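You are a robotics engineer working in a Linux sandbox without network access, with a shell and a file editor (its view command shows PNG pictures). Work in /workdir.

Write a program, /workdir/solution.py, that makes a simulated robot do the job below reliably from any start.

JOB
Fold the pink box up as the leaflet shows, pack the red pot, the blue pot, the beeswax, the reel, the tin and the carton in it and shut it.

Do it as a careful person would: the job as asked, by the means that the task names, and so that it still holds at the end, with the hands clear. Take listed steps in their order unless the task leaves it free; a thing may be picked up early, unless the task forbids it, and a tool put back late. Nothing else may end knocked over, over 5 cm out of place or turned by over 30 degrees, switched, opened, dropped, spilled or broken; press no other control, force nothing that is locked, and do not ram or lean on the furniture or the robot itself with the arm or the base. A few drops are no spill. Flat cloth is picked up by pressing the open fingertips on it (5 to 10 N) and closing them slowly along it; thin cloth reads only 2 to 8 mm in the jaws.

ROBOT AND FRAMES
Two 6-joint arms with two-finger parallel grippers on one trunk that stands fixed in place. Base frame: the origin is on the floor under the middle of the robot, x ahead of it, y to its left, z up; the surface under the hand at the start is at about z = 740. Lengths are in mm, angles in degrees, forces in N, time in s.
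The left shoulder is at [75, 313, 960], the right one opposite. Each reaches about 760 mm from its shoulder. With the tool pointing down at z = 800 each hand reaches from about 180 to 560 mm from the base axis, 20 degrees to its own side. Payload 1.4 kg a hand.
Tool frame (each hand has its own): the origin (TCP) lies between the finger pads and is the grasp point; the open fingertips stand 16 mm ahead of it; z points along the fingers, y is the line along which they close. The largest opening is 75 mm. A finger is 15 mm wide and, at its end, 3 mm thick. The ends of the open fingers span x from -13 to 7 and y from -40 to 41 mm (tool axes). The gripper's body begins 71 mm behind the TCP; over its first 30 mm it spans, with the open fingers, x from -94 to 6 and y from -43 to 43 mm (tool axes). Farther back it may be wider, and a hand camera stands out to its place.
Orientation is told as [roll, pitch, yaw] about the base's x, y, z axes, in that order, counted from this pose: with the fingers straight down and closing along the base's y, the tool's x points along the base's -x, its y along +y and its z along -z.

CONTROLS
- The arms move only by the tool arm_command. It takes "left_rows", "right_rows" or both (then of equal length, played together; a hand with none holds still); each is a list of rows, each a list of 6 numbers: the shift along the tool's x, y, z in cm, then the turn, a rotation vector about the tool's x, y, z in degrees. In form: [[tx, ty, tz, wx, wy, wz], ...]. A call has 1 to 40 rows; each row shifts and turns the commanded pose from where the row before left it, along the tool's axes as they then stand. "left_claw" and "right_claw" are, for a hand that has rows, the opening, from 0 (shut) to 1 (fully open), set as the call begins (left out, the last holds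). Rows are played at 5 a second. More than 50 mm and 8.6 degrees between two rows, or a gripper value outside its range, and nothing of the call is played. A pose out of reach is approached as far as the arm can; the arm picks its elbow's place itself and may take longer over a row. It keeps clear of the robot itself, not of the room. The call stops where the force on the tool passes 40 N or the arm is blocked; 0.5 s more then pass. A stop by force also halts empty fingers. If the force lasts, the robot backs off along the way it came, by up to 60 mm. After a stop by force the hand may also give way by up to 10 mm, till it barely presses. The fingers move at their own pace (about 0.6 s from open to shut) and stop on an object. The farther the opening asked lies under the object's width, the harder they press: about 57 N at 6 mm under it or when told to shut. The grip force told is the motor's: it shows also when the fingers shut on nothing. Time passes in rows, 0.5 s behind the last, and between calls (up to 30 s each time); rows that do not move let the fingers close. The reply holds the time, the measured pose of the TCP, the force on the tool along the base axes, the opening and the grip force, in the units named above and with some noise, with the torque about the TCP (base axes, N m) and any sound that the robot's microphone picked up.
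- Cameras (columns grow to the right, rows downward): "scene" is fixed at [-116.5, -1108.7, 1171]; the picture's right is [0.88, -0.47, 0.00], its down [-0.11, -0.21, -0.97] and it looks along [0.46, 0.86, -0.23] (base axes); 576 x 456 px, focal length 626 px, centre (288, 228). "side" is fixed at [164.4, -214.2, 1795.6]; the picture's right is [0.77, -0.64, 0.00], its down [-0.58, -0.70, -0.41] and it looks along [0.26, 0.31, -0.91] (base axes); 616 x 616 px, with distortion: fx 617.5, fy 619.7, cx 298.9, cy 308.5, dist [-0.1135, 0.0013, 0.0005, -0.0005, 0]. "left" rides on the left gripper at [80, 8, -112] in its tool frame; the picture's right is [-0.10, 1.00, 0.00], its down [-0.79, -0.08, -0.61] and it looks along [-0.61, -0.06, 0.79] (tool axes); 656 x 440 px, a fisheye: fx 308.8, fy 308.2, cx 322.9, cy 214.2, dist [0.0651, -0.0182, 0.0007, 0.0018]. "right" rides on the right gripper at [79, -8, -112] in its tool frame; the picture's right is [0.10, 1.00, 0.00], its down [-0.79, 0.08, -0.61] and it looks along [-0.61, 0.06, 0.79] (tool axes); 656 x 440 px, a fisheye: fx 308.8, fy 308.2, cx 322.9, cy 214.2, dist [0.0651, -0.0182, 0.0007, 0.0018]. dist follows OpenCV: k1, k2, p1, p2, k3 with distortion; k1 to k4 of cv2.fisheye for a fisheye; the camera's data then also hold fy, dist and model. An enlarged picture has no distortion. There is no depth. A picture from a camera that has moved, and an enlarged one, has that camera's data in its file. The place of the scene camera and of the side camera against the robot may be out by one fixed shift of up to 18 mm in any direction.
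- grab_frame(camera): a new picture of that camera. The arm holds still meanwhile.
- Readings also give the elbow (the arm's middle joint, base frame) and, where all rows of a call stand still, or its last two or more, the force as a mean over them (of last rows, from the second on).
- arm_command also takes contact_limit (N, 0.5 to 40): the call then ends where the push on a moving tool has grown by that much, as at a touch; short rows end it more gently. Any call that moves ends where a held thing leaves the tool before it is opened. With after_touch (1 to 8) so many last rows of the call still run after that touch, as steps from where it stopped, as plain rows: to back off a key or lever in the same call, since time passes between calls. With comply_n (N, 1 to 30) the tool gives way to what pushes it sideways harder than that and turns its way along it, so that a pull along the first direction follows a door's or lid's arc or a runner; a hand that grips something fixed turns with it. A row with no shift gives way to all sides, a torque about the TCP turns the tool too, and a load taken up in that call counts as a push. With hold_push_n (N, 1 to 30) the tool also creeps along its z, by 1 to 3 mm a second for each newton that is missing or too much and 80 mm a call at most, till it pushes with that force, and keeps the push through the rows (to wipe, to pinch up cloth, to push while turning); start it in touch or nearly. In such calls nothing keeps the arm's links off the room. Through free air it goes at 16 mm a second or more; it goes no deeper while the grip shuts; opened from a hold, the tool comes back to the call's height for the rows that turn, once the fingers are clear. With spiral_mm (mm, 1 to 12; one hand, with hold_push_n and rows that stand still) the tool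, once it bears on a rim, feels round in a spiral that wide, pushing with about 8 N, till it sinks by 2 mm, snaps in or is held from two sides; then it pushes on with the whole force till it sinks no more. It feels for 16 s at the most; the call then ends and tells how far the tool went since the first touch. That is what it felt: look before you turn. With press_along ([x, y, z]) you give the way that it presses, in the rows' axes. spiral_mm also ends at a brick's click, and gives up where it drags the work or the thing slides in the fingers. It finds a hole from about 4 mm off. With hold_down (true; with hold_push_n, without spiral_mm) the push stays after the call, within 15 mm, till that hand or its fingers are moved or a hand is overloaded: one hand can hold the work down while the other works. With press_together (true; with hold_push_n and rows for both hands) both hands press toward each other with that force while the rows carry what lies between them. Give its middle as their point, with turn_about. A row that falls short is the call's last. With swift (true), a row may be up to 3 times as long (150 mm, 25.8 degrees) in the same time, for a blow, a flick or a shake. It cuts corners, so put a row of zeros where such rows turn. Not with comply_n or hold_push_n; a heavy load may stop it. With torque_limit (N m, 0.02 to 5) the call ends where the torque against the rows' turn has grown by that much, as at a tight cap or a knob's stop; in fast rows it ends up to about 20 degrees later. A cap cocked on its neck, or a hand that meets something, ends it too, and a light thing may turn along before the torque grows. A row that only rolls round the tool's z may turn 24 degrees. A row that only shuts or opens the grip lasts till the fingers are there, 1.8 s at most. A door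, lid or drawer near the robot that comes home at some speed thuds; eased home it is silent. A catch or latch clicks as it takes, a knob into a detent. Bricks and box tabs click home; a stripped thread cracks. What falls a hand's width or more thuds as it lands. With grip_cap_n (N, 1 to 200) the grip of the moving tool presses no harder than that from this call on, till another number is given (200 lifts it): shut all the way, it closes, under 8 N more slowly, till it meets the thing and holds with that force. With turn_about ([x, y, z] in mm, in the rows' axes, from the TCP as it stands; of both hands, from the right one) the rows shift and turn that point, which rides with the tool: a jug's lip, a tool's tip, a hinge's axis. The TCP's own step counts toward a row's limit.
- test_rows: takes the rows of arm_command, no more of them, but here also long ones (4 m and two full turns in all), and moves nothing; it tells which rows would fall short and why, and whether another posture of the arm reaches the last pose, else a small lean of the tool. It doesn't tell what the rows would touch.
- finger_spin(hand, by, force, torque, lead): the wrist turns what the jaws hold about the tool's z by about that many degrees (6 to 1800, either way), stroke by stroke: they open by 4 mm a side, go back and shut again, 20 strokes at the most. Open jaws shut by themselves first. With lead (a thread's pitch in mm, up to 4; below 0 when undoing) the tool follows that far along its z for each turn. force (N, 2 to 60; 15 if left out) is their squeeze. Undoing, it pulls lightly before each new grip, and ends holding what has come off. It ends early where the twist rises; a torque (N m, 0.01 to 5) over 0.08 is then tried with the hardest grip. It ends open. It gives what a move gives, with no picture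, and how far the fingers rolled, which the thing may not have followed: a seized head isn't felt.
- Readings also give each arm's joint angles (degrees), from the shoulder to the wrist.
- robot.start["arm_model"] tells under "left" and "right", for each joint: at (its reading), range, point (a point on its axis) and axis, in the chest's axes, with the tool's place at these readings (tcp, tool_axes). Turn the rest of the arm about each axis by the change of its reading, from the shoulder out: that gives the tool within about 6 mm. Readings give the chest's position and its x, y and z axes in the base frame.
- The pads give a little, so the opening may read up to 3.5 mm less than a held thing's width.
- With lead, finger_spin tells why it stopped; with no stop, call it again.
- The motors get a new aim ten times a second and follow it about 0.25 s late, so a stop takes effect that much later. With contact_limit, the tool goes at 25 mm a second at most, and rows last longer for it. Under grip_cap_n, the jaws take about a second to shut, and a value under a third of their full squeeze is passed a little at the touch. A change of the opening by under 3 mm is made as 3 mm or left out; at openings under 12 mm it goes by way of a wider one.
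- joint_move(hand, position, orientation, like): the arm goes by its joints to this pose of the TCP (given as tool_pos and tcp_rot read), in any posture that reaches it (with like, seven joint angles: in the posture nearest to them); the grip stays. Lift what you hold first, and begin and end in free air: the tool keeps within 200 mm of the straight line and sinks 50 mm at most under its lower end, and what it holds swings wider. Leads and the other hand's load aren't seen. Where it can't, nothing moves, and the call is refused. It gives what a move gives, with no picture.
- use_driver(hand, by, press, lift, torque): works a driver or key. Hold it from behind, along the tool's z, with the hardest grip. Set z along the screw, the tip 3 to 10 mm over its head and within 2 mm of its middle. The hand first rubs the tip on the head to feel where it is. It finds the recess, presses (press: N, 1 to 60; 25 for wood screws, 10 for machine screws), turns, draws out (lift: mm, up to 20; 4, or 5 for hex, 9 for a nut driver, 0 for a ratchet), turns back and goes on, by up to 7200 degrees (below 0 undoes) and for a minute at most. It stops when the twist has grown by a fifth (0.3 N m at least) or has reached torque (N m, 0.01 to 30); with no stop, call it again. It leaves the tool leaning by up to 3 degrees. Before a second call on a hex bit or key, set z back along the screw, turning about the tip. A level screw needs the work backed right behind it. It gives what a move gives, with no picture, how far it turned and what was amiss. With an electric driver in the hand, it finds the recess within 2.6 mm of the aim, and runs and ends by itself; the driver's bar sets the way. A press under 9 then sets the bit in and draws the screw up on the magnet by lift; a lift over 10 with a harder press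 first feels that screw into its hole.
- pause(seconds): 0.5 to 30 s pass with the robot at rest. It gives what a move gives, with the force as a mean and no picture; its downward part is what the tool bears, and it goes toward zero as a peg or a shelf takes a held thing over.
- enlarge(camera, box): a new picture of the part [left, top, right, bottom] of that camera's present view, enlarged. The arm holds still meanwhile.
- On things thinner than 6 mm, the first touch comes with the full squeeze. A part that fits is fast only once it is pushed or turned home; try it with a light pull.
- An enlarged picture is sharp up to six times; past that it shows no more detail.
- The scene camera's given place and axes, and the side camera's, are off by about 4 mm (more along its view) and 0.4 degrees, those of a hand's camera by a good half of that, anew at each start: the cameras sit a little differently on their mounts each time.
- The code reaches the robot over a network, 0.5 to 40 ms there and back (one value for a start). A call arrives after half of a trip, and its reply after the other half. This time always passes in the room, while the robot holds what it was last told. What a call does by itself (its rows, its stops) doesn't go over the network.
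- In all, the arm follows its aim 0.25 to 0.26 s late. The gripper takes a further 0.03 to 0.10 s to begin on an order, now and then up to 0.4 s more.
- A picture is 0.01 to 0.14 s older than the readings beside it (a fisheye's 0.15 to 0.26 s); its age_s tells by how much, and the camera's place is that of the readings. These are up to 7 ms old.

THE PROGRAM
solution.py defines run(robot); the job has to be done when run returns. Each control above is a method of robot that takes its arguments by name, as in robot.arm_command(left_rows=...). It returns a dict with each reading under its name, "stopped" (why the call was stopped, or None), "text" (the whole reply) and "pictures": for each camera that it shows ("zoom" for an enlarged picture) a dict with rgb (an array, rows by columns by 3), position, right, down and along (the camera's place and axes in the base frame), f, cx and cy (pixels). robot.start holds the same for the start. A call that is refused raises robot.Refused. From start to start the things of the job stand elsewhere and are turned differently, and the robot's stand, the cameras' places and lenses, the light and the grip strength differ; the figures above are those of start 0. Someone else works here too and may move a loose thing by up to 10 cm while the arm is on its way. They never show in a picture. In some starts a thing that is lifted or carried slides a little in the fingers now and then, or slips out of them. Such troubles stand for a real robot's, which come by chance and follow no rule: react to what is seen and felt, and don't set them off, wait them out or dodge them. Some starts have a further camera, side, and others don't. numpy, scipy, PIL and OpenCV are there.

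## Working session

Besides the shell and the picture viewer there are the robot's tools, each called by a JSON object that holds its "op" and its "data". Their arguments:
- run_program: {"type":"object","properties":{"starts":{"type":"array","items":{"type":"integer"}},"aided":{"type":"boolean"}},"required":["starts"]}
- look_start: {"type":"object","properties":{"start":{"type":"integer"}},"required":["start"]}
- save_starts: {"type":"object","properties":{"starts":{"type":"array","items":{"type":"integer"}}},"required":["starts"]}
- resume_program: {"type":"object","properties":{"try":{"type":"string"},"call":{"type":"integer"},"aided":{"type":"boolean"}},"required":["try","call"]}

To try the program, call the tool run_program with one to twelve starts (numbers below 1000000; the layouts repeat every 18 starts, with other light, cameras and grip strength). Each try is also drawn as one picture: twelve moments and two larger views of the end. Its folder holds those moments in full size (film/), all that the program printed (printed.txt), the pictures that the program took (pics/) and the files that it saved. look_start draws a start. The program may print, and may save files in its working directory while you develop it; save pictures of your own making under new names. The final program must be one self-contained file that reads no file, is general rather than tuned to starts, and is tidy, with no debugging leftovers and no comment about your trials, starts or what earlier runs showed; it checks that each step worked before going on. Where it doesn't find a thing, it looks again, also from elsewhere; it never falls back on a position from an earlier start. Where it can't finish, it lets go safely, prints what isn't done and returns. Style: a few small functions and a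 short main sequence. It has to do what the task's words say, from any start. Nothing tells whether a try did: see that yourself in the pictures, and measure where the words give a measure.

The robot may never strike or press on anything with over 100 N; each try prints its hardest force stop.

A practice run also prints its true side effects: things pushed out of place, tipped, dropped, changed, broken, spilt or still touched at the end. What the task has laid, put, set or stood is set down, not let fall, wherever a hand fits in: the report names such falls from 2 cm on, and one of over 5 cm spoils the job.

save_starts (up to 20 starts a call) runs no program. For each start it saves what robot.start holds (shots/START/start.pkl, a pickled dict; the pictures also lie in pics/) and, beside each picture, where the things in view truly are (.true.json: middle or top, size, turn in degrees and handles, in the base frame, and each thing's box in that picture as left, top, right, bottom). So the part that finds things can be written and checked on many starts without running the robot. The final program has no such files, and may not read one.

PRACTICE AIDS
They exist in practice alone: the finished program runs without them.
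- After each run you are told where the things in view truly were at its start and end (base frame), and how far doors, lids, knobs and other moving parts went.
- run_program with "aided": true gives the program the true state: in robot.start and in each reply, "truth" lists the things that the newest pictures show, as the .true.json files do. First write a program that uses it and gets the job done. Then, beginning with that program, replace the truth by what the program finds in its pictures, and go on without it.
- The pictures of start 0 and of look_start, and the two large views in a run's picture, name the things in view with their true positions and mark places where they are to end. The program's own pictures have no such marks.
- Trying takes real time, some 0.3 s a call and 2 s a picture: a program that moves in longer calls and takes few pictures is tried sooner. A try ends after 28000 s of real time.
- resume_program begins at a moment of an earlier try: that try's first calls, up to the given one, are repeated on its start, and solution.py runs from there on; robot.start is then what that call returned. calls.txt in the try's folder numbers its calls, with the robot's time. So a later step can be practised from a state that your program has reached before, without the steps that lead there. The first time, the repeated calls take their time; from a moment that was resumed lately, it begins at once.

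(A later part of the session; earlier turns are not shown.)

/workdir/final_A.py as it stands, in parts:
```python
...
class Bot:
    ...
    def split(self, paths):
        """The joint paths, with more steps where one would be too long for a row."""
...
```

{"op": "run_program", "data": {"starts": [72,74,75,77,80,82,83,85,87,88]}}

```text
start 72: the program ran to its end; ended at 1364 s after 738 calls; force stops 0; side effects: none; picture: runs/092_start72/film.png
truly, at the start (base frame, mm): pink box middle [386.0, -23.0, 741.0], turned 5.0 degrees; red pot middle [537.0, 235.0, 751.0], turned -177.0 degrees; pink box inside top [386.0, -22.0, 743.0], turned 5.0 degrees; blue pot middle [512.0, 352.0, 751.0], turned 20.0 degrees; beeswax middle [591.0, -193.0, 749.0], turned 19.0 degrees; reel middle [608.0, 58.0, 750.0], turned 126.0 degrees; tin middle [535.0, 51.0, 749.0], turned -180.0 degrees; carton middle [607.0, -77.0, 750.0], turned 64.0 degrees; pink box left front ear middle [295.0, -139.0, 741.0], turned to -0.0 degrees (shut 90.0, open 0.0); pink box left side middle [286.0, -32.0, 741.0], turned to -0.0 degrees (shut 90.0, open 0.0); pink box front wall middle [395.0, -129.0, 741.0], turned to -0.0 degrees (shut 90.0, open 0.0); pink box wall top middle [398.0, -156.0, 741.0], turned to -0.0 degrees (shut 90.0, open 0.0); pink box inner wall middle [400.0, -183.0, 741.0], turned to 0.0 degrees (shut 90.0, open 0.0); pink box left back ear middle [277.0, 73.0, 741.0], turned to 0.0 degrees (shut 90.0, open 0.0); pink box back wall middle [377.0, 82.0, 741.0], turned to -0.0 degrees (shut 90.0, open 0.0); pink box right front ear middle [496.0, -122.0, 741.0], turned to -0.0 degrees (shut 90.0, open 0.0)
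truly, at the end (base frame, mm): pink box middle [396.0, -35.0, 741.0], turned 0.0 degrees; red pot middle [428.0, 20.0, 754.0], turned 112.0 degrees; pink box inside top [396.0, -34.0, 743.0], turned 0.0 degrees; blue pot middle [367.0, 17.0, 754.0], turned 34.0 degrees; beeswax middle [366.0, -28.0, 752.0], turned 98.0 degrees; reel middle [423.0, -27.0, 753.0], turned -177.0 degrees; tin middle [432.0, -69.0, 752.0], turned -122.0 degrees; carton middle [371.0, -66.0, 753.0], turned -177.0 degrees; pink box lid middle [396.0, -28.0, 786.0], turned to 94.7 degrees (shut 90.0, open 0.0); pink box left lid wing middle [325.0, -30.0, 768.0], turned to 93.0 degrees (shut 90.0, open 0.0); pink box left side middle [319.0, -35.0, 766.0], turned to 89.6 degrees (shut 90.0, open 0.0); pink box wall top middle [396.0, -114.0, 790.0], turned to 87.3 degrees (shut 90.0, open 0.0); pink box left back ear middle [347.0, 43.0, 766.0], turned to 90.0 degrees (shut 90.0, open 0.0); pink box left front ear middle [348.0, -113.0, 766.0], turned to 89.6 degrees (shut 90.0, open 0.0); pink box back wall middle [396.0, 47.0, 766.0], turned to 87.7 degrees (shut 90.0, open 0.0); pink box inner wall middle [396.0, -110.0, 766.0], turned to 91.9 degrees (shut 90.0, open 0.0)
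truly, parts that move: pink box left front ear turns from 90 (shut) to 0 (open) degrees: -0 at the start, -73 to 172.1 on the way, 89.6 at the end; pink box left side turns from 90 (shut) to 0 (open) degrees: -0 at the start, -0 to 160.1 on the way, 89.6 at the end; pink box front wall turns from 90 (shut) to 0 (open) degrees: -0 at the start, -0.3 to 90.6 on the way, 89.4 at the end; pink box wall top turns from 90 (shut) to 0 (open) degrees: -0 at the start, -0.8 to 97.3 on the way, 87.3 at the end; pink box inner wall turns from 90 (shut) to 0 (open) degrees: 0 at the start, 0 to 101.1 on the way, 91.9 at the end; pink box left back ear turns from 90 (shut) to 0 (open) degrees: 0 at the start, -73 to 172.1 on the way, 90 at the end; pink box back wall turns from 90 (shut) to 0 (open) degrees: -0 at the start, -0.3 to 90.6 on the way, 87.7 at the end; pink box right front ear turns from 90 (shut) to 0 (open) degrees: -0 at the start, -37.3 to 172.1 on the way, 89.6 at the end
The box is folded, packed and shut.

start 74: the program ran to its end; ended at 1339 s after 713 calls; force stops 0; side effects: none; picture: runs/092_start74/film.png
truly, at the start (base frame, mm): pink box middle [446.0, -51.0, 741.0], turned -13.0 degrees; red pot middle [702.0, 137.0, 751.0], turned 158.0 degrees; pink box inside top [446.0, -49.0, 743.0], turned -13.0 degrees; blue pot middle [625.0, -87.0, 751.0], turned 131.0 degrees; beeswax middle [581.0, -231.0, 749.0], turned 137.0 degrees; reel middle [727.0, -65.0, 750.0], turned 64.0 degrees; tin middle [650.0, -266.0, 749.0], turned -176.0 degrees; carton middle [575.0, -318.0, 750.0], turned 4.0 degrees; purple t-shirt middle [497.0, 569.0, 765.0], its own corners (two of the hem, then the upper outer ends) [[430.0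, 567.0, 742.0], [496.0, 544.0, 767.0], [474.0, 649.0, 741.0], [476.0, 491.0, 741.0]], the middle of its top edge [567.0, 642.0, 741.0], 20% lying open; pink box inner wall middle [409.0, -207.0, 741.0], turned to 0.0 degrees (shut 90.0, open 0.0); pink box wall top middle [416.0, -180.0, 741.0], turned to -0.0 degrees (shut 90.0, open 0.0); pink box left front ear middle [323.0, -133.0, 741.0], turned to -0.0 degrees (shut 90.0, open 0.0); pink box front wall middle [422.0, -154.0, 741.0], turned to -0.0 degrees (shut 90.0, open 0.0); pink box right front ear middle [519.0, -178.0, 741.0], turned to -0.0 degrees (shut 90.0, open 0.0); pink box left side middle [348.0, -28.0, 741.0], turned to -0.0 degrees (shut 90.0, open 0.0); pink box lid flap middle [514.0, 244.0, 741.0], turned to 0.0 degrees (shut 90.0, open 0.0)
truly, at the end (base frame, mm): pink box middle [384.0, -38.0, 741.0], turned -2.0 degrees; red pot middle [419.0, 14.0, 754.0], turned -146.0 degrees; pink box inside top [384.0, -36.0, 743.0], turned -2.0 degrees; blue pot middle [359.0, 14.0, 754.0], turned -163.0 degrees; beeswax middle [354.0, -25.0, 752.0], turned -143.0 degrees; reel middle [410.0, -36.0, 753.0], turned 132.0 degrees; tin middle [420.0, -77.0, 752.0], turned -93.0 degrees; carton middle [361.0, -62.0, 753.0], turned -1.0 degrees; pink box lid middle [384.0, -31.0, 786.0], turned to 94.9 degrees (shut 90.0, open 0.0); pink box left lid wing middle [313.0, -31.0, 768.0], turned to 92.5 degrees (shut 90.0, open 0.0); pink box left side middle [308.0, -35.0, 766.0], turned to 89.8 degrees (shut 90.0, open 0.0); pink box wall top middle [382.0, -116.0, 790.0], turned to 86.7 degrees (shut 90.0, open 0.0); pink box left back ear middle [337.0, 42.0, 766.0], turned to 89.8 degrees (shut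 90.0, open 0.0); pink box left front ear middle [334.0, -115.0, 766.0], turned to 89.6 degrees (shut 90.0, open 0.0); pink box back wall middle [387.0, 45.0, 766.0], turned to 87.6 degrees (shut 90.0, open 0.0); pink box inner wall middle [382.0, -112.0, 766.0], turned to 92.4 degrees (shut 90.0, open 0.0)
truly, parts that move: pink box inner wall turns from 90 (shut) to 0 (open) degrees: 0 at the start, 0 to 111.2 on the way, 92.4 at the end; pink box wall top turns from 90 (shut) to 0 (open) degrees: -0 at the start, -0.5 to 97.6 on the way, 86.7 at the end; pink box left front ear turns from 90 (shut) to 0 (open) degrees: -0 at the start, -77.5 to 172.1 on the way, 89.6 at the end; pink box front wall turns from 90 (shut) to 0 (open) degrees: -0 at the start, -0.3 to 90.7 on the way, 89.4 at the end; pink box right front ear turns from 90 (shut) to 0 (open) degrees: -0 at the start, -37.1 to 172.1 on the way, 89.6 at the end; pink box left side turns from 90 (shut) to 0 (open) degrees: -0 at the start, -0 to 160.9 on the way, 89.8 at the end; pink box lid flap turns from 90 (shut) to 0 (open) degrees: 0 at the start, 0 to 103.8 on the way, 84.8 at the end; pink box left back ear turns from 90 (shut) to 0 (open) degrees: 0 at the start, -77.5 to 172.1 on the way, 89.8 at the end
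The box is folded, packed and shut.

start 75: the program ran to its end; ended at 1404 s after 750 calls; force stops 0; side effects: none; picture: runs/092_start75/film.png
truly, at the start (base frame, mm): pink box middle [401.0, 26.0, 741.0], turned 29.0 degrees; red pot middle [600.0, 359.0, 751.0], turned -87.0 degrees; pink box inside top [400.0, 27.0, 743.0], turned 29.0 degrees; blue pot middle [676.0, 117.0, 751.0], turned 113.0 degrees; beeswax middle [611.0, -129.0, 749.0], turned -129.0 degrees; reel middle [589.0, 82.0, 750.0], turned 80.0 degrees; tin middle [605.0, 295.0, 749.0], turned 70.0 degrees; carton middle [639.0, -10.0, 750.0], turned -139.0 degrees; teal peg bar middle [436.0, -478.0, 753.0], turned -87.0 degrees; pink peg bar middle [486.0, -482.0, 753.0], turned 88.0 degrees; pink peg bar middle [536.0, -478.0, 753.0], turned -89.0 degrees; purple t-shirt middle [447.0, 719.0, 765.0], its own corners (two of the hem, then the upper outer ends) [[380.0, 717.0, 742.0], [446.0, 694.0, 767.0], [424.0, 799.0, 741.0], [426.0, 641.0, 741.0]], the middle of its top edge [517.0, 791.0, 741.0], 20% lying open; yellow peg bar middle [586.0, -482.0, 753.0], turned -87.0 degrees; teal peg bar middle [636.0, -478.0, 753.0], turned -92.0 degrees; pink box lid flap middle [255.0, 290.0, 741.0], turned to 0.0 degrees (shut 90.0, open 0.0); stud rail middle [654.0, -608.0, 748.0], turned -1.0 degrees
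truly, at the end (base frame, mm): pink box middle [387.0, -40.0, 741.0], turned -7.0 degrees; red pot middle [425.0, 9.0, 754.0], turned -88.0 degrees; pink box inside top [387.0, -38.0, 743.0], turned -7.0 degrees; blue pot middle [364.0, 18.0, 754.0], turned 114.0 degrees; beeswax middle [357.0, -23.0, 752.0], turned -64.0 degrees; reel middle [413.0, -34.0, 753.0], turned 70.0 degrees; tin middle [419.0, -75.0, 752.0], turned -9.0 degrees; carton middle [357.0, -64.0, 753.0], turned -8.0 degrees; pink box lid middle [388.0, -33.0, 786.0], turned to 94.8 degrees (shut 90.0, open 0.0); pink box left lid wing middle [318.0, -26.0, 768.0], turned to 95.6 degrees (shut 90.0, open 0.0); pink box wall top middle [377.0, -118.0, 790.0], turned to 85.2 degrees (shut 90.0, open 0.0); pink box left side middle [311.0, -30.0, 766.0], turned to 89.7 degrees (shut 90.0, open 0.0); pink box left front ear middle [330.0, -112.0, 766.0], turned to 89.6 degrees (shut 90.0, open 0.0); pink box left back ear middle [347.0, 44.0, 766.0], turned to 89.7 degrees (shut 90.0, open 0.0); pink box inner wall middle [378.0, -114.0, 766.0], turned to 94.0 degrees (shut 90.0, open 0.0); pink box lid flap middle [378.0, -109.0, 763.0], turned to 84.9 degrees (shut 90.0, open 0.0)
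truly, parts that move: pink box lid flap turns from 90 (shut) to 0 (open) degrees: 0 at the start, 0 to 112.6 on the way, 84.9 at the end; pink box lid turns from 90 (shut) to 0 (open) degrees: -0 at the start, -0.3 to 94.8 on the way, 94.8 at the end; pink box back wall turns from 90 (shut) to 0 (open) degrees: -0 at the start, -0.4 to 90.6 on the way, 90.5 at the end; pink box left front ear turns from 90 (shut) to 0 (open) degrees: -0 at the start, -76.8 to 172.1 on the way, 89.6 at the end; pink box left side turns from 90 (shut) to 0 (open) degrees: -0 at the start, -0 to 160.9 on the way, 89.7 at the end; pink box left lid wing turns from 90 (shut) to 0 (open) degrees: 0 at the start, 0 to 172 on the way, 95.6 at the end; pink box left back ear turns from 90 (shut) to 0 (open) degrees: 0 at the start, -76.8 to 172.1 on the way, 89.7 at the end; pink box right lid wing turns from 90 (shut) to 0 (open) degrees: 0 at the start, 0 to 172 on the way, 94.6 at the end
The box is folded, packed and shut.

start 77: the program ran to its end; ended at 1380 s after 736 calls; force stops 1, the hardest at 40 N; side effects: none; picture: runs/092_start77/film.png
truly, at the start (base frame, mm): pink box middle [372.0, 26.0, 741.0], turned -12.0 degrees; red pot middle [597.0, 183.0, 751.0], turned -40.0 degrees; pink box inside top [372.0, 28.0, 743.0], turned -12.0 degrees; blue pot middle [603.0, 39.0, 751.0], turned 51.0 degrees; beeswax middle [510.0, -207.0, 749.0], turned 157.0 degrees; reel middle [564.0, 111.0, 750.0], turned 7.0 degrees; tin middle [611.0, -105.0, 749.0], turned -166.0 degrees; carton middle [537.0, -111.0, 750.0], turned -169.0 degrees; teal peg bar middle [386.0, -528.0, 753.0], turned -87.0 degrees; pink peg bar middle [436.0, -532.0, 753.0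], turned 88.0 degrees; pink peg bar middle [486.0, -528.0, 753.0], turned -89.0 degrees; pink box left back ear middle [295.0, 150.0, 741.0], turned to 0.0 degrees (shut 90.0, open 0.0); pink box back wall middle [393.0, 130.0, 741.0], turned to -0.0 degrees (shut 90.0, open 0.0); yellow peg bar middle [536.0, -532.0, 753.0], turned -87.0 degrees; pink box left side middle [273.0, 47.0, 741.0], turned to -0.0 degrees (shut 90.0, open 0.0); pink box left lid wing middle [326.0, 250.0, 741.0], turned to 0.0 degrees (shut 90.0, open 0.0)
truly, at the end (base frame, mm): pink box middle [382.0, -38.0, 741.0], turned -2.0 degrees; red pot middle [417.0, 13.0, 754.0], turned -16.0 degrees; pink box inside top [383.0, -36.0, 743.0], turned -2.0 degrees; blue pot middle [356.0, 15.0, 754.0], turned 45.0 degrees; beeswax middle [354.0, -24.0, 752.0], turned -126.0 degrees; reel middle [408.0, -32.0, 753.0], turned 91.0 degrees; tin middle [418.0, -73.0, 752.0], turned -100.0 degrees; carton middle [358.0, -65.0, 753.0], turned -3.0 degrees; pink box lid middle [383.0, -31.0, 787.0], turned to 94.4 degrees (shut 90.0, open 0.0); pink box left lid wing middle [313.0, -30.0, 768.0], turned to 95.7 degrees (shut 90.0, open 0.0); pink box left side middle [306.0, -34.0, 766.0], turned to 89.6 degrees (shut 90.0, open 0.0); pink box wall top middle [379.0, -116.0, 790.0], turned to 86.6 degrees (shut 90.0, open 0.0); pink box left back ear middle [336.0, 43.0, 766.0], turned to 89.7 degrees (shut 90.0, open 0.0); pink box left front ear middle [332.0, -114.0, 766.0], turned to 89.6 degrees (shut 90.0, open 0.0); pink box back wall middle [386.0, 45.0, 766.0], turned to 87.8 degrees (shut 90.0, open 0.0); pink box inner wall middle [379.0, -113.0, 766.0], turned to 93.9 degrees (shut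 90.0, open 0.0)
truly, parts that move: pink box left back ear turns from 90 (shut) to 0 (open) degrees: 0 at the start, -75.8 to 172.1 on the way, 89.7 at the end; pink box back wall turns from 90 (shut) to 0 (open) degrees: -0 at the start, -0.5 to 90.6 on the way, 87.8 at the end; pink box left side turns from 90 (shut) to 0 (open) degrees: -0 at the start, -0 to 160.7 on the way, 89.6 at the end; pink box left lid wing turns from 90 (shut) to 0 (open) degrees: 0 at the start, 0 to 172 on the way, 95.7 at the end; pink box wall top turns from 90 (shut) to 0 (open) degrees: -0 at the start, -1.1 to 97.2 on the way, 86.6 at the end; pink box inner wall turns from 90 (shut) to 0 (open) degrees: 0 at the start, 0 to 111.1 on the way, 93.9 at the end; pink box front wall turns from 90 (shut) to 0 (open) degrees: -0 at the start, -0.3 to 90.6 on the way, 89.5 at the end; pink box left front ear turns from 90 (shut) to 0 (open) degrees: -0 at the start, -75.9 to 172.1 on the way, 89.6 at the end
The box is folded, packed and shut.

start 80: the program ran to its end; ended at 1325 s after 721 calls; force stops 0; side effects: none; picture: runs/092_start80/film.png
truly, at the start (base frame, mm): pink box middle [324.0, 175.0, 741.0], turned 8.0 degrees; red pot middle [560.0, 324.0, 751.0], turned 172.0 degrees; pink box inside top [324.0, 177.0, 743.0], turned 8.0 degrees; blue pot middle [518.0, -55.0, 751.0], turned -170.0 degrees; beeswax middle [541.0, -195.0, 749.0], turned 87.0 degrees; reel middle [422.0, -47.0, 750.0], turned 11.0 degrees; tin middle [593.0, 135.0, 749.0], turned 139.0 degrees; carton middle [611.0, -126.0, 750.0], turned 103.0 degrees; pink box right side middle [424.0, 189.0, 741.0], turned to -0.0 degrees (shut 90.0, open 0.0); pink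 box back wall middle [309.0, 280.0, 741.0], turned to -0.0 degrees (shut 90.0, open 0.0); pink box right back ear middle [409.0, 293.0, 741.0], turned to 0.0 degrees (shut 90.0, open 0.0); pink box left side middle [224.0, 162.0, 741.0], turned to -0.0 degrees (shut 90.0, open 0.0); pink box front wall middle [338.0, 71.0, 741.0], turned to -0.0 degrees (shut 90.0, open 0.0); pink box left back ear middle [210.0, 266.0, 741.0], turned to 0.0 degrees (shut 90.0, open 0.0); pink box right front ear middle [438.0, 83.0, 741.0], turned to -0.0 degrees (shut 90.0, open 0.0); pink box wall top middle [342.0, 44.0, 741.0], turned to -0.0 degrees (shut 90.0, open 0.0)
truly, at the end (base frame, mm): pink box middle [383.0, -33.0, 741.0], turned 0.0 degrees; pink box inside top [383.0, -31.0, 743.0], turned 0.0 degrees; blue pot middle [354.0, 22.0, 754.0], turned -137.0 degrees; beeswax middle [353.0, -21.0, 752.0], turned -180.0 degrees; reel middle [408.0, -24.0, 753.0], turned 69.0 degrees; tin middle [419.0, -65.0, 752.0], turned 116.0 degrees; carton middle [358.0, -62.0, 753.0], turned 180.0 degrees; pink box lid middle [383.0, -26.0, 786.0], turned to 94.8 degrees (shut 90.0, open 0.0); pink box left lid wing middle [312.0, -28.0, 768.0], turned to 93.5 degrees (shut 90.0, open 0.0); pink box left side middle [306.0, -33.0, 766.0], turned to 89.8 degrees (shut 90.0, open 0.0); pink box wall top middle [383.0, -112.0, 790.0], turned to 86.1 degrees (shut 90.0, open 0.0); pink box left back ear middle [333.0, 45.0, 766.0], turned to 90.1 degrees (shut 90.0, open 0.0); pink box left front ear middle [335.0, -111.0, 766.0], turned to 89.6 degrees (shut 90.0, open 0.0); pink box back wall middle [383.0, 50.0, 766.0], turned to 87.6 degrees (shut 90.0, open 0.0); pink box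 inner wall middle [383.0, -108.0, 766.0], turned to 93.1 degrees (shut 90.0, open 0.0); pink box lid flap middle [383.0, -103.0, 763.0], turned to 84.9 degrees (shut 90.0, open 0.0)
truly, parts that move: pink box right side turns from 90 (shut) to 0 (open) degrees: -0 at the start, -0 to 148.9 on the way, 89.2 at the end; pink box back wall turns from 90 (shut) to 0 (open) degrees: -0 at the start, -0.3 to 90.6 on the way, 87.6 at the end; pink box right back ear turns from 90 (shut) to 0 (open) degrees: 0 at the start, -31.6 to 172.1 on the way, 91.4 at the end; pink box left side turns from 90 (shut) to 0 (open) degrees: -0 at the start, -0 to 160.8 on the way, 89.8 at the end; pink box front wall turns from 90 (shut) to 0 (open) degrees: -0 at the start, -0.3 to 90.6 on the way, 89.4 at the end; pink box left back ear turns from 90 (shut) to 0 (open) degrees: 0 at the start, -76.5 to 172.1 on the way, 90.1 at the end; pink box right front ear turns from 90 (shut) to 0 (open) degrees: -0 at the start, -36.7 to 172.1 on the way, 89.6 at the end; pink box wall top turns from 90 (shut) to 0 (open) degrees: -0 at the start, -0.7 to 97.6 on the way, 86.1 at the end
The box is folded, packed and shut.

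start 82: the program ran to its end; ended at 1361 s after 746 calls; force stops 0; side effects: none; picture: runs/092_start82/film.png
truly, at the start (base frame, mm): pink box middle [385.0, -80.0, 741.0], turned 35.0 degrees; red pot middle [520.0, 87.0, 751.0], turned -170.0 degrees; pink box inside top [384.0, -79.0, 743.0], turned 35.0 degrees; blue pot middle [618.0, -32.0, 751.0], turned -13.0 degrees; beeswax middle [597.0, -348.0, 749.0], turned -140.0 degrees; reel middle [644.0, 39.0, 750.0], turned 1.0 degrees; tin middle [636.0, -142.0, 749.0], turned 119.0 degrees; carton middle [597.0, -238.0, 750.0], turned 83.0 degrees; pink box left front ear middle [364.0, -226.0, 741.0], turned to -0.0 degrees (shut 90.0, open 0.0); pink box left side middle [302.0, -138.0, 741.0], turned to -0.0 degrees (shut 90.0, open 0.0); purple t-shirt middle [447.0, 519.0, 765.0], its own corners (two of the hem, then the upper outer ends) [[380.0, 517.0, 742.0], [446.0, 494.0, 767.0], [424.0, 599.0, 741.0], [426.0, 441.0, 741.0]], the middle of its top edge [517.0, 591.0, 741.0], 20% lying open; pink box front wall middle [446.0, -167.0, 741.0], turned to -0.0 degrees (shut 90.0, open 0.0); pink box wall top middle [461.0, -189.0, 741.0], turned to -0.0 degrees (shut 90.0, open 0.0); pink box inner wall middle [477.0, -211.0, 741.0], turned to 0.0 degrees (shut 90.0, open 0.0); pink box left back ear middle [242.0, -52.0, 741.0], turned to 0.0 degrees (shut 90.0, open 0.0); pink box back wall middle [324.0, 6.0, 741.0], turned to -0.0 degrees (shut 90.0, open 0.0)
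truly, at the end (base frame, mm): pink box middle [392.0, -41.0, 741.0], turned 1.0 degrees; red pot middle [423.0, 12.0, 754.0], turned -131.0 degrees; pink box inside top [392.0, -39.0, 743.0], turned 1.0 degrees; blue pot middle [363.0, 14.0, 754.0], turned 52.0 degrees; beeswax middle [362.0, -32.0, 752.0], turned -55.0 degrees; reel middle [417.0, -31.0, 753.0], turned -22.0 degrees; tin middle [430.0, -78.0, 752.0], turned -167.0 degrees; carton middle [369.0, -71.0, 753.0], turned -180.0 degrees; pink box lid middle [392.0, -34.0, 786.0], turned to 94.0 degrees (shut 90.0, open 0.0); pink box left lid wing middle [321.0, -38.0, 768.0], turned to 93.0 degrees (shut 90.0, open 0.0); pink box wall top middle [394.0, -119.0, 790.0], turned to 86.2 degrees (shut 90.0, open 0.0); pink box left side middle [316.0, -43.0, 766.0], turned to 89.6 degrees (shut 90.0, open 0.0); pink box left back ear middle [341.0, 36.0, 766.0], turned to 90.4 degrees (shut 90.0, open 0.0); pink box left front ear middle [347.0, -120.0, 766.0], turned to 89.6 degrees (shut 90.0, open 0.0); pink box inner wall middle [394.0, -115.0, 766.0], turned to 92.9 degrees (shut 90.0, open 0.0); pink box lid flap middle [394.0, -111.0, 764.0], turned to 85.9 degrees (shut 90.0, open 0.0)
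truly, parts that move: pink box left front ear turns from 90 (shut) to 0 (open) degrees: -0 at the start, -71.8 to 172.1 on the way, 89.6 at the end; pink box left side turns from 90 (shut) to 0 (open) degrees: -0 at the start, -0 to 160.1 on the way, 89.6 at the end; pink box front wall turns from 90 (shut) to 0 (open) degrees: -0 at the start, -0.3 to 90.6 on the way, 89.4 at the end; pink box wall top turns from 90 (shut) to 0 (open) degrees: -0 at the start, -1.5 to 97.3 on the way, 86.2 at the end; pink box inner wall turns from 90 (shut) to 0 (open) degrees: 0 at the start, -0.1 to 111.3 on the way, 92.9 at the end; pink box left back ear turns from 90 (shut) to 0 (open) degrees: 0 at the start, -71.8 to 172.1 on the way, 90.4 at the end; pink box back wall turns from 90 (shut) to 0 (open) degrees: -0 at the start, -0.4 to 90.6 on the way, 90.6 at the end; pink box lid turns from 90 (shut) to 0 (open) degrees: -0 at the start, -0.4 to 94.1 on the way, 94 at the end
The box is folded, packed and shut.

start 83: the program ran to its end; ended at 1239 s after 671 calls; force stops 0; side effects: none; picture: runs/092_start83/film.png
truly, at the start (base frame, mm): pink box middle [307.0, 42.0, 741.0], turned -12.0 degrees; red pot middle [547.0, 51.0, 751.0], turned -177.0 degrees; pink box inside top [308.0, 43.0, 743.0], turned -12.0 degrees; blue pot middle [491.0, -21.0, 751.0], turned -96.0 degrees; beeswax middle [432.0, -231.0, 749.0], turned -154.0 degrees; reel middle [560.0, -120.0, 750.0], turned 85.0 degrees; tin middle [303.0, -294.0, 749.0], turned 46.0 degrees; carton middle [479.0, -148.0, 750.0], turned 46.0 degrees; pink box back wall middle [330.0, 145.0, 741.0], turned to -0.0 degrees (shut 90.0, open 0.0); pink box right back ear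 middle [428.0, 123.0, 741.0], turned to 0.0 degrees (shut 90.0, open 0.0); pink box right side middle [406.0, 20.0, 741.0], turned to -0.0 degrees (shut 90.0, open 0.0); pink box left back ear middle [232.0, 166.0, 741.0], turned to 0.0 degrees (shut 90.0, open 0.0); pink box left side middle [209.0, 63.0, 741.0], turned to -0.0 degrees (shut 90.0, open 0.0); pink box inner wall middle [273.0, -115.0, 741.0], turned to 0.0 degrees (shut 90.0, open 0.0); pink box wall top middle [279.0, -88.0, 741.0], turned to -0.0 degrees (shut 90.0, open 0.0); pink box lid middle [351.0, 243.0, 741.0], turned to 0.0 degrees (shut 90.0, open 0.0)
truly, at the end (base frame, mm): pink box middle [379.0, -37.0, 741.0], turned -2.0 degrees; red pot middle [413.0, 10.0, 754.0], turned -122.0 degrees; pink box inside top [379.0, -35.0, 743.0], turned -2.0 degrees; blue pot middle [355.0, 16.0, 754.0], turned -42.0 degrees; beeswax middle [350.0, -27.0, 752.0], turned -68.0 degrees; reel middle [403.0, -32.0, 753.0], turned 155.0 degrees; tin middle [414.0, -73.0, 752.0], turned -153.0 degrees; carton middle [352.0, -68.0, 753.0], turned 180.0 degrees; pink box lid middle [379.0, -30.0, 786.0], turned to 94.8 degrees (shut 90.0, open 0.0); pink box left lid wing middle [308.0, -30.0, 768.0], turned to 92.8 degrees (shut 90.0, open 0.0); pink box left side middle [302.0, -34.0, 766.0], turned to 89.6 degrees (shut 90.0, open 0.0); pink box wall top middle [376.0, -115.0, 790.0], turned to 87.0 degrees (shut 90.0, open 0.0); pink box left back ear middle [332.0, 43.0, 766.0], turned to 89.7 degrees (shut 90.0, open 0.0); pink box left front ear middle [329.0, -113.0, 766.0], turned to 89.6 degrees (shut 90.0, open 0.0); pink box inner wall middle [376.0, -111.0, 766.0], turned to 92.1 degrees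 (shut 90.0, open 0.0); pink box lid flap middle [376.0, -107.0, 764.0], turned to 84.9 degrees (shut 90.0, open 0.0)
truly, parts that move: pink box back wall turns from 90 (shut) to 0 (open) degrees: -0 at the start, -0.3 to 90.6 on the way, 90.1 at the end; pink box right back ear turns from 90 (shut) to 0 (open) degrees: 0 at the start, -32.8 to 172.1 on the way, 90.3 at the end; pink box right side turns from 90 (shut) to 0 (open) degrees: -0 at the start, -0 to 149.2 on the way, 89.2 at the end; pink box left back ear turns from 90 (shut) to 0 (open) degrees: 0 at the start, -71.1 to 172.1 on the way, 89.7 at the end; pink box left side turns from 90 (shut) to 0 (open) degrees: -0 at the start, -0 to 159.8 on the way, 89.6 at the end; pink box inner wall turns from 90 (shut) to 0 (open) degrees: 0 at the start, 0 to 109.9 on the way, 92.1 at the end; pink box wall top turns from 90 (shut) to 0 (open) degrees: -0 at the start, -0.6 to 97.4 on the way, 87 at the end; pink box lid turns from 90 (shut) to 0 (open) degrees: 0 at the start, -0.3 to 94.8 on the way, 94.8 at the end
The box is folded, packed and shut.

start 85: the program ran to its end; ended at 1482 s after 795 calls; force stops 0; side effects: none; picture: runs/092_start85/film.png
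truly, at the start (base frame, mm): pink box middle [424.0, -62.0, 741.0], turned 14.0 degrees; red pot middle [666.0, 247.0, 751.0], turned 114.0 degrees; pink box inside top [424.0, -61.0, 743.0], turned 14.0 degrees; blue pot middle [684.0, -33.0, 751.0], turned -118.0 degrees; beeswax middle [643.0, -243.0, 749.0], turned -15.0 degrees; reel middle [586.0, 102.0, 750.0], turned -136.0 degrees; tin middle [755.0, -243.0, 749.0], turned -14.0 degrees; carton middle [690.0, -113.0, 750.0], turned -94.0 degrees; pink box left front ear middle [353.0, -191.0, 741.0], turned to -0.0 degrees (shut 90.0, open 0.0); pink box left side middle [327.0, -86.0, 741.0], turned to -0.0 degrees (shut 90.0, open 0.0); pink box wall top middle [456.0, -191.0, 741.0], turned to -0.0 degrees (shut 90.0, open 0.0); pink box front wall middle [450.0, -165.0, 741.0], turned to -0.0 degrees (shut 90.0, open 0.0); pink box inner wall middle [463.0, -218.0, 741.0], turned to 0.0 degrees (shut 90.0, open 0.0); pink box left back ear middle [301.0, 16.0, 741.0], turned to 0.0 degrees (shut 90.0, open 0.0); pink box right front ear middle [548.0, -142.0, 741.0], turned to -0.0 degrees (shut 90.0, open 0.0); pink box lid flap middle [351.0, 231.0, 741.0], turned to 0.0 degrees (shut 90.0, open 0.0)
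truly, at the end (base frame, mm): pink box middle [388.0, -44.0, 741.0], turned 5.0 degrees; red pot middle [420.0, 12.0, 754.0], turned 81.0 degrees; pink box inside top [388.0, -42.0, 743.0], turned 5.0 degrees; blue pot middle [359.0, 4.0, 754.0], turned -27.0 degrees; beeswax middle [361.0, -40.0, 752.0], turned 70.0 degrees; reel middle [416.0, -38.0, 753.0], turned 126.0 degrees; tin middle [433.0, -86.0, 752.0], turned 106.0 degrees; carton middle [373.0, -81.0, 753.0], turned 7.0 degrees; pink box lid middle [387.0, -37.0, 786.0], turned to 94.8 degrees (shut 90.0, open 0.0); pink box left lid wing middle [317.0, -46.0, 768.0], turned to 92.9 degrees (shut 90.0, open 0.0); pink box wall top middle [395.0, -122.0, 790.0], turned to 86.2 degrees (shut 90.0, open 0.0); pink box left side middle [312.0, -51.0, 766.0], turned to 89.8 degrees (shut 90.0, open 0.0); pink box left back ear middle [332.0, 30.0, 766.0], turned to 90.1 degrees (shut 90.0, open 0.0); pink box left front ear middle [348.0, -126.0, 766.0], turned to 89.6 degrees (shut 90.0, open 0.0); pink box inner wall middle [395.0, -118.0, 766.0], turned to 92.9 degrees (shut 90.0, open 0.0); pink box back wall middle [381.0, 38.0, 766.0], turned to 87.6 degrees (shut 90.0, open 0.0)
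truly, parts that move: pink box left front ear turns from 90 (shut) to 0 (open) degrees: -0 at the start, -74.9 to 172.1 on the way, 89.6 at the end; pink box left side turns from 90 (shut) to 0 (open) degrees: -0 at the start, -0 to 160.6 on the way, 89.8 at the end; pink box wall top turns from 90 (shut) to 0 (open) degrees: -0 at the start, -0.6 to 97.3 on the way, 86.2 at the end; pink box front wall turns from 90 (shut) to 0 (open) degrees: -0 at the start, -0.3 to 90.6 on the way, 89.4 at the end; pink box inner wall turns from 90 (shut) to 0 (open) degrees: 0 at the start, 0 to 106.7 on the way, 92.9 at the end; pink box left back ear turns from 90 (shut) to 0 (open) degrees: 0 at the start, -74.8 to 172.1 on the way, 90.1 at the end; pink box right front ear turns from 90 (shut) to 0 (open) degrees: -0 at the start, -36.4 to 172.1 on the way, 89.6 at the end; pink box lid flap turns from 90 (shut) to 0 (open) degrees: 0 at the start, 0 to 107.7 on the way, 84.9 at the end
The box is folded, packed and shut.

start 87: the program ran to its end; ended at 1489 s after 809 calls; force stops 0; side effects: none; picture: runs/092_start87/film.png
truly, at the start (base frame, mm): pink box middle [404.0, 57.0, 741.0], turned 10.0 degrees; red pot middle [595.0, -12.0, 751.0], turned 144.0 degrees; pink box inside top [404.0, 58.0, 743.0], turned 10.0 degrees; blue pot middle [632.0, 244.0, 751.0], turned -16.0 degrees; beeswax middle [653.0, -191.0, 749.0], turned 149.0 degrees; reel middle [719.0, 375.0, 750.0], turned -98.0 degrees; tin middle [609.0, -107.0, 749.0], turned 29.0 degrees; carton middle [610.0, 83.0, 750.0], turned 93.0 degrees; teal peg bar middle [436.0, -528.0, 753.0], turned -87.0 degrees; pink peg bar middle [486.0, -532.0, 753.0], turned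 88.0 degrees; purple t-shirt middle [447.0, 669.0, 765.0], its own corners (two of the hem, then the upper outer ends) [[380.0, 667.0, 742.0], [446.0, 644.0, 767.0], [424.0, 749.0, 741.0], [426.0, 591.0, 741.0]], the middle of its top edge [517.0, 741.0, 741.0], 20% lying open; pink peg bar middle [536.0, -528.0, 753.0], turned -89.0 degrees; pink box lid flap middle [350.0, 354.0, 741.0], turned to 0.0 degrees (shut 90.0, open 0.0); yellow peg bar middle [586.0, -532.0, 753.0], turned -87.0 degrees; teal peg bar middle [636.0, -528.0, 753.0], turned -92.0 degrees; pink box lid middle [367.0, 259.0, 741.0], turned to 0.0 degrees (shut 90.0, open 0.0)
truly, at the end (base frame, mm): pink box middle [401.0, -20.0, 741.0], turned -3.0 degrees; red pot middle [435.0, 31.0, 754.0], turned -157.0 degrees; pink box inside top [401.0, -18.0, 743.0], turned -3.0 degrees; blue pot middle [376.0, 36.0, 754.0], turned -38.0 degrees; beeswax middle [371.0, -11.0, 752.0], turned -121.0 degrees; reel middle [428.0, -12.0, 753.0], turned -155.0 degrees; tin middle [437.0, -55.0, 752.0], turned 94.0 degrees; carton middle [374.0, -50.0, 753.0], turned 175.0 degrees; pink box lid middle [401.0, -13.0, 786.0], turned to 94.9 degrees (shut 90.0, open 0.0); pink box left lid wing middle [331.0, -12.0, 768.0], turned to 95.4 degrees (shut 90.0, open 0.0); pink box left side middle [324.0, -17.0, 766.0], turned to 89.7 degrees (shut 90.0, open 0.0); pink box wall top middle [397.0, -99.0, 790.0], turned to 85.4 degrees (shut 90.0, open 0.0); pink box left back ear middle [355.0, 61.0, 766.0], turned to 89.4 degrees (shut 90.0, open 0.0); pink box left front ear middle [350.0, -96.0, 766.0], turned to 89.6 degrees (shut 90.0, open 0.0); pink box back wall middle [404.0, 62.0, 766.0], turned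 to 87.6 degrees (shut 90.0, open 0.0); pink box inner wall middle [397.0, -95.0, 766.0], turned to 93.7 degrees (shut 90.0, open 0.0)
truly, parts that move: pink box lid flap turns from 90 (shut) to 0 (open) degrees: 0 at the start, 0 to 110.5 on the way, 84.8 at the end; pink box lid turns from 90 (shut) to 0 (open) degrees: 0 at the start, -0.4 to 94.9 on the way, 94.9 at the end; pink box left front ear turns from 90 (shut) to 0 (open) degrees: -0 at the start, -76 to 172.1 on the way, 89.6 at the end; pink box left lid wing turns from 90 (shut) to 0 (open) degrees: 0 at the start, 0 to 172 on the way, 95.4 at the end; pink box left back ear turns from 90 (shut) to 0 (open) degrees: 0 at the start, -75.9 to 172.1 on the way, 89.4 at the end; pink box back wall turns from 90 (shut) to 0 (open) degrees: -0 at the start, -0.3 to 90.6 on the way, 87.6 at the end; pink box left side turns from 90 (shut) to 0 (open) degrees: -0 at the start, -0 to 160.7 on the way, 89.7 at the end; pink box front wall turns from 90 (shut) to 0 (open) degrees: -0 at the start, -0.3 to 90.6 on the way, 89.4 at the end
The box is folded, packed and shut.

start 88: the program ran to its end; ended at 1370 s after 742 calls; force stops 0; side effects: none; picture: runs/092_start88/film.png
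truly, at the start (base frame, mm): pink box middle [462.0, -127.0, 741.0], turned -166.0 degrees; red pot middle [476.0, 275.0, 751.0], turned -64.0 degrees; pink box inside top [462.0, -129.0, 743.0], turned -166.0 degrees; blue pot middle [627.0, -89.0, 751.0], turned -79.0 degrees; beeswax middle [689.0, -218.0, 749.0], turned 65.0 degrees; reel middle [616.0, 245.0, 750.0], turned 15.0 degrees; tin middle [667.0, 145.0, 749.0], turned -60.0 degrees; carton middle [596.0, 100.0, 750.0], turned 91.0 degrees; teal peg bar middle [436.0, -528.0, 753.0], turned -87.0 degrees; pink box right lid wing middle [425.0, -353.0, 741.0], turned to 0.0 degrees (shut 90.0, open 0.0); pink peg bar middle [486.0, -532.0, 753.0], turned 88.0 degrees; pink box right back ear middle [390.0, -254.0, 741.0], turned to 0.0 degrees (shut 90.0, open 0.0); purple t-shirt middle [447.0, 669.0, 765.0], its own corners (two of the hem, then the upper outer ends) [[380.0, 667.0, 742.0], [446.0, 644.0, 767.0], [424.0, 749.0, 741.0], [426.0, 591.0, 741.0]], the middle of its top edge [517.0, 741.0, 741.0], 20% lying open; pink box lid flap middle [536.0, -420.0, 741.0], turned to 0.0 degrees (shut 90.0, open 0.0); pink box lid middle [512.0, -327.0, 741.0], turned to -0.0 degrees (shut 90.0, open 0.0); pink peg bar middle [536.0, -528.0, 753.0], turned -89.0 degrees
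truly, at the end (base frame, mm): pink box middle [383.0, 33.0, 741.0], turned -177.0 degrees; red pot middle [352.0, -20.0, 754.0], turned -147.0 degrees; pink box inside top [383.0, 31.0, 743.0], turned -177.0 degrees; blue pot middle [416.0, -15.0, 754.0], turned -173.0 degrees; beeswax middle [419.0, 23.0, 752.0], turned 39.0 degrees; reel middle [361.0, 21.0, 753.0], turned -65.0 degrees; tin middle [349.0, 60.0, 752.0], turned -133.0 degrees; carton middle [408.0, 65.0, 753.0], turned 4.0 degrees; pink box lid middle [384.0, 26.0, 786.0], turned to 94.9 degrees (shut 90.0, open 0.0); pink box right lid wing middle [313.0, 25.0, 768.0], turned to 95.3 degrees (shut 90.0, open 0.0); pink box wall top middle [379.0, 111.0, 790.0], turned to 84.5 degrees (shut 90.0, open 0.0); pink box right side middle [307.0, 29.0, 766.0], turned to 89.7 degrees (shut 90.0, open 0.0); pink box right back ear middle [337.0, -48.0, 766.0], turned to 89.5 degrees (shut 90.0, open 0.0); pink box right front ear middle [332.0, 109.0, 766.0], turned to 89.6 degrees (shut 90.0, open 0.0); pink box inner wall middle [380.0, 107.0, 766.0], turned to 94.6 degrees (shut 90.0, open 0.0); pink box lid flap middle [380.0, 103.0, 763.0], turned to 84.8 degrees (shut 90.0, open 0.0)
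truly, parts that move: pink box right lid wing turns from 90 (shut) to 0 (open) degrees: 0 at the start, 0 to 172 on the way, 95.3 at the end; pink box right back ear turns from 90 (shut) to 0 (open) degrees: 0 at the start, -71.7 to 172.1 on the way, 89.5 at the end; pink box lid flap turns from 90 (shut) to 0 (open) degrees: 0 at the start, 0 to 110.2 on the way, 84.8 at the end; pink box lid turns from 90 (shut) to 0 (open) degrees: -0 at the start, -0.3 to 94.9 on the way, 94.9 at the end; pink box right front ear turns from 90 (shut) to 0 (open) degrees: -0 at the start, -71.7 to 172.1 on the way, 89.6 at the end; pink box inner wall turns from 90 (shut) to 0 (open) degrees: 0 at the start, 0 to 111.7 on the way, 94.6 at the end; pink box wall top turns from 90 (shut) to 0 (open) degrees: 0 at the start, -0.6 to 97 on the way, 84.5 at the end; pink box right side turns from 90 (shut) to 0 (open) degrees: 0 at the start, 0 to 159.9 on the way, 89.7 at the end
The box is folded, packed and shut.
```

View /workdir/runs/092_start80/film.png

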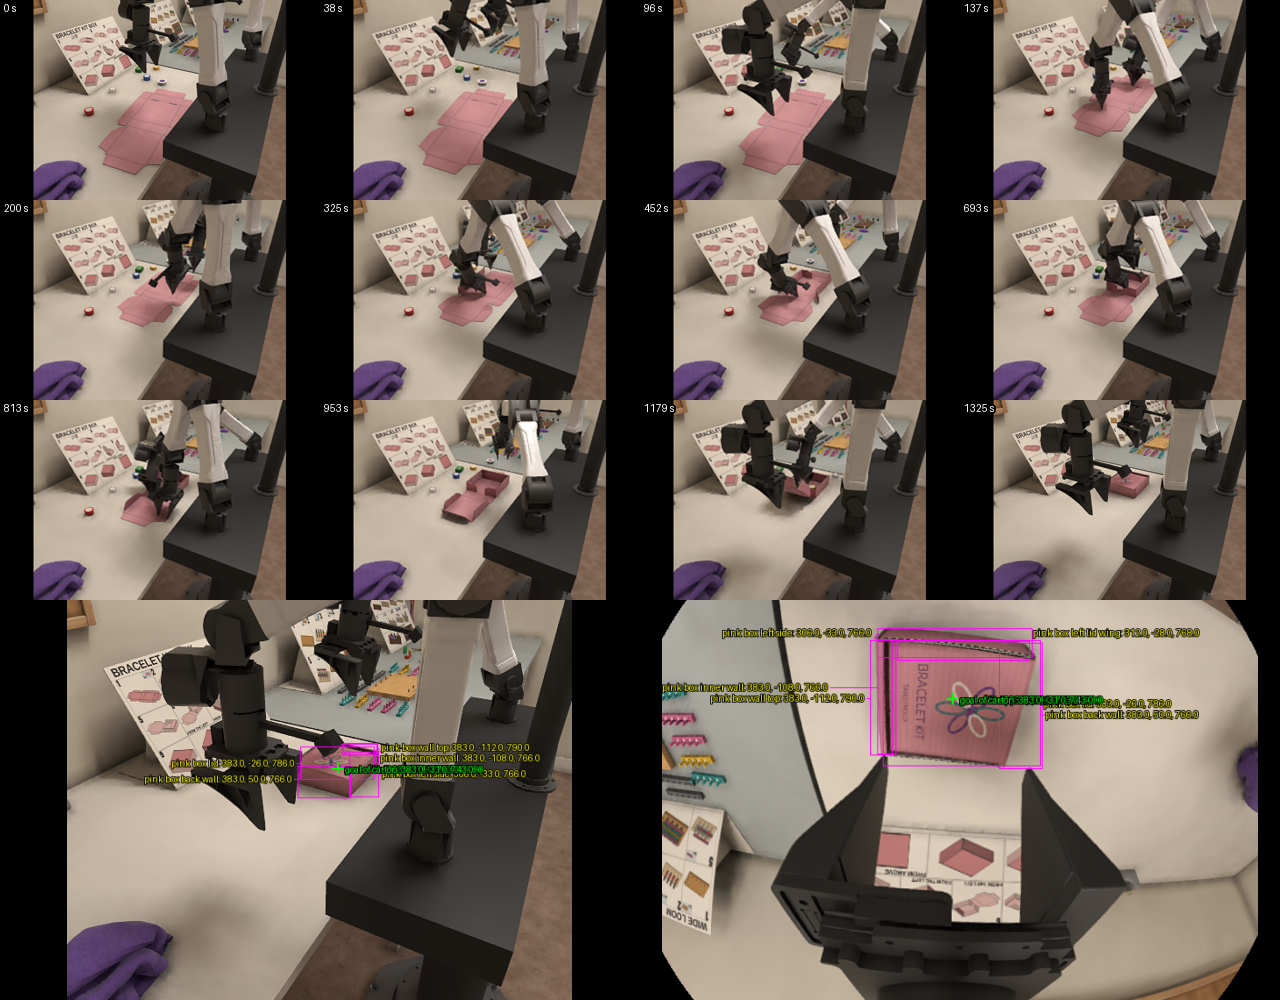

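```bash
cd /workdir; ls runs/092_start80 runs/092_start80/film; ls runs/092_start80/pics | grep png | tail -12; cat km.py; grep -n -i "stop" runs/092_start77/calls.txt | head
```

```text
runs/092_start80:
calls.txt
film
film.png
pics
printed.txt
solution.py

runs/092_start80/film:
00_0s.png
01_38s.png
02_96s.png
03_137s.png
04_200s.png
05_325s.png
06_452s.png
07_693s.png
08_813s.png
09_953s.png
10_1179s.png
11_1325s.png
648_right.png
661_right.png
664_right.png
676_right.png
679_right.png
692_right.png
695_right.png
707_right.png
710_right.png
722_right.png
774_right.png
781_right.png
import sys,glob,pickle,numpy as np
from PIL import Image
fs=[]
for a in sys.argv[2:]:
    run,sel=a.split(':')
    for k in sel.split(','):
        R=sorted(glob.glob(f'/workdir/runs/{run}*'),key=len)[0]; fs+=sorted(glob.glob(f'{R}/k{int(k):03d}_*.pkl' if k.isdigit() else f'{R}/k*_{k}.pkl'))
w=int(sys.argv[1]); ims=[Image.fromarray(pickle.load(open(f,'rb'))['pic']['rgb']) for f in fs]; ims=[i.resize((w,int(i.height*w/i.width))) for i in ims]
c=min(len(ims),1650//w); h=max(i.height for i in ims)
W=Image.new('RGB',(w*c,h*((len(ims)+c-1)//c)))
for k,i in enumerate(ims): W.paste(i,(w*(k%c),h*(k//c)))
W.save('/workdir/pics/m1.png'); print([f.split('/')[-1][:-4] for f in fs])
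```

```bash
cd /workdir && cat > lastopen.py <<'EOF'
import sys,glob,re
from PIL import Image, ImageDraw
runs=sorted(glob.glob(f'runs/{sys.argv[1]}_*'),key=lambda r:int(r.split('start')[1]))
k=int(sys.argv[2]); w=410
ims=[]
for r in runs:
    fs=sorted([f for f in glob.glob(r+'/pics/*.png') if re.search('left|right',f)],key=lambda f:int(f.split('/')[-1].split('_')[0]))
    i=Image.open(fs[k]).convert('RGB'); i=i.resize((w,int(i.height*w/i.width))); ImageDraw.Draw(i).text((4,4),r[5:]+' '+fs[k].split('/')[-1],fill=(255,255,0)); ims.append(i)
c=4;h=ims[0].height
W=Image.new('RGB',(w*c,h*((len(ims)+c-1)//c)))
for j,i in enumerate(ims): W.paste(i,(w*(j%c),h*(j//c)))
W.save('pics/m1.png')
EOF
python3 lastopen.py 092 -3; head -5 runs/092_start77/calls.txt; grep -n "40 N\|force" runs/092_start77/calls.txt | head -5
```

```text
1 4.5 s arm_command
2 5.2 s joint_move
3 6.0 s joint_move
4 7.0 s pause
5 7.1 s grab_frame
```

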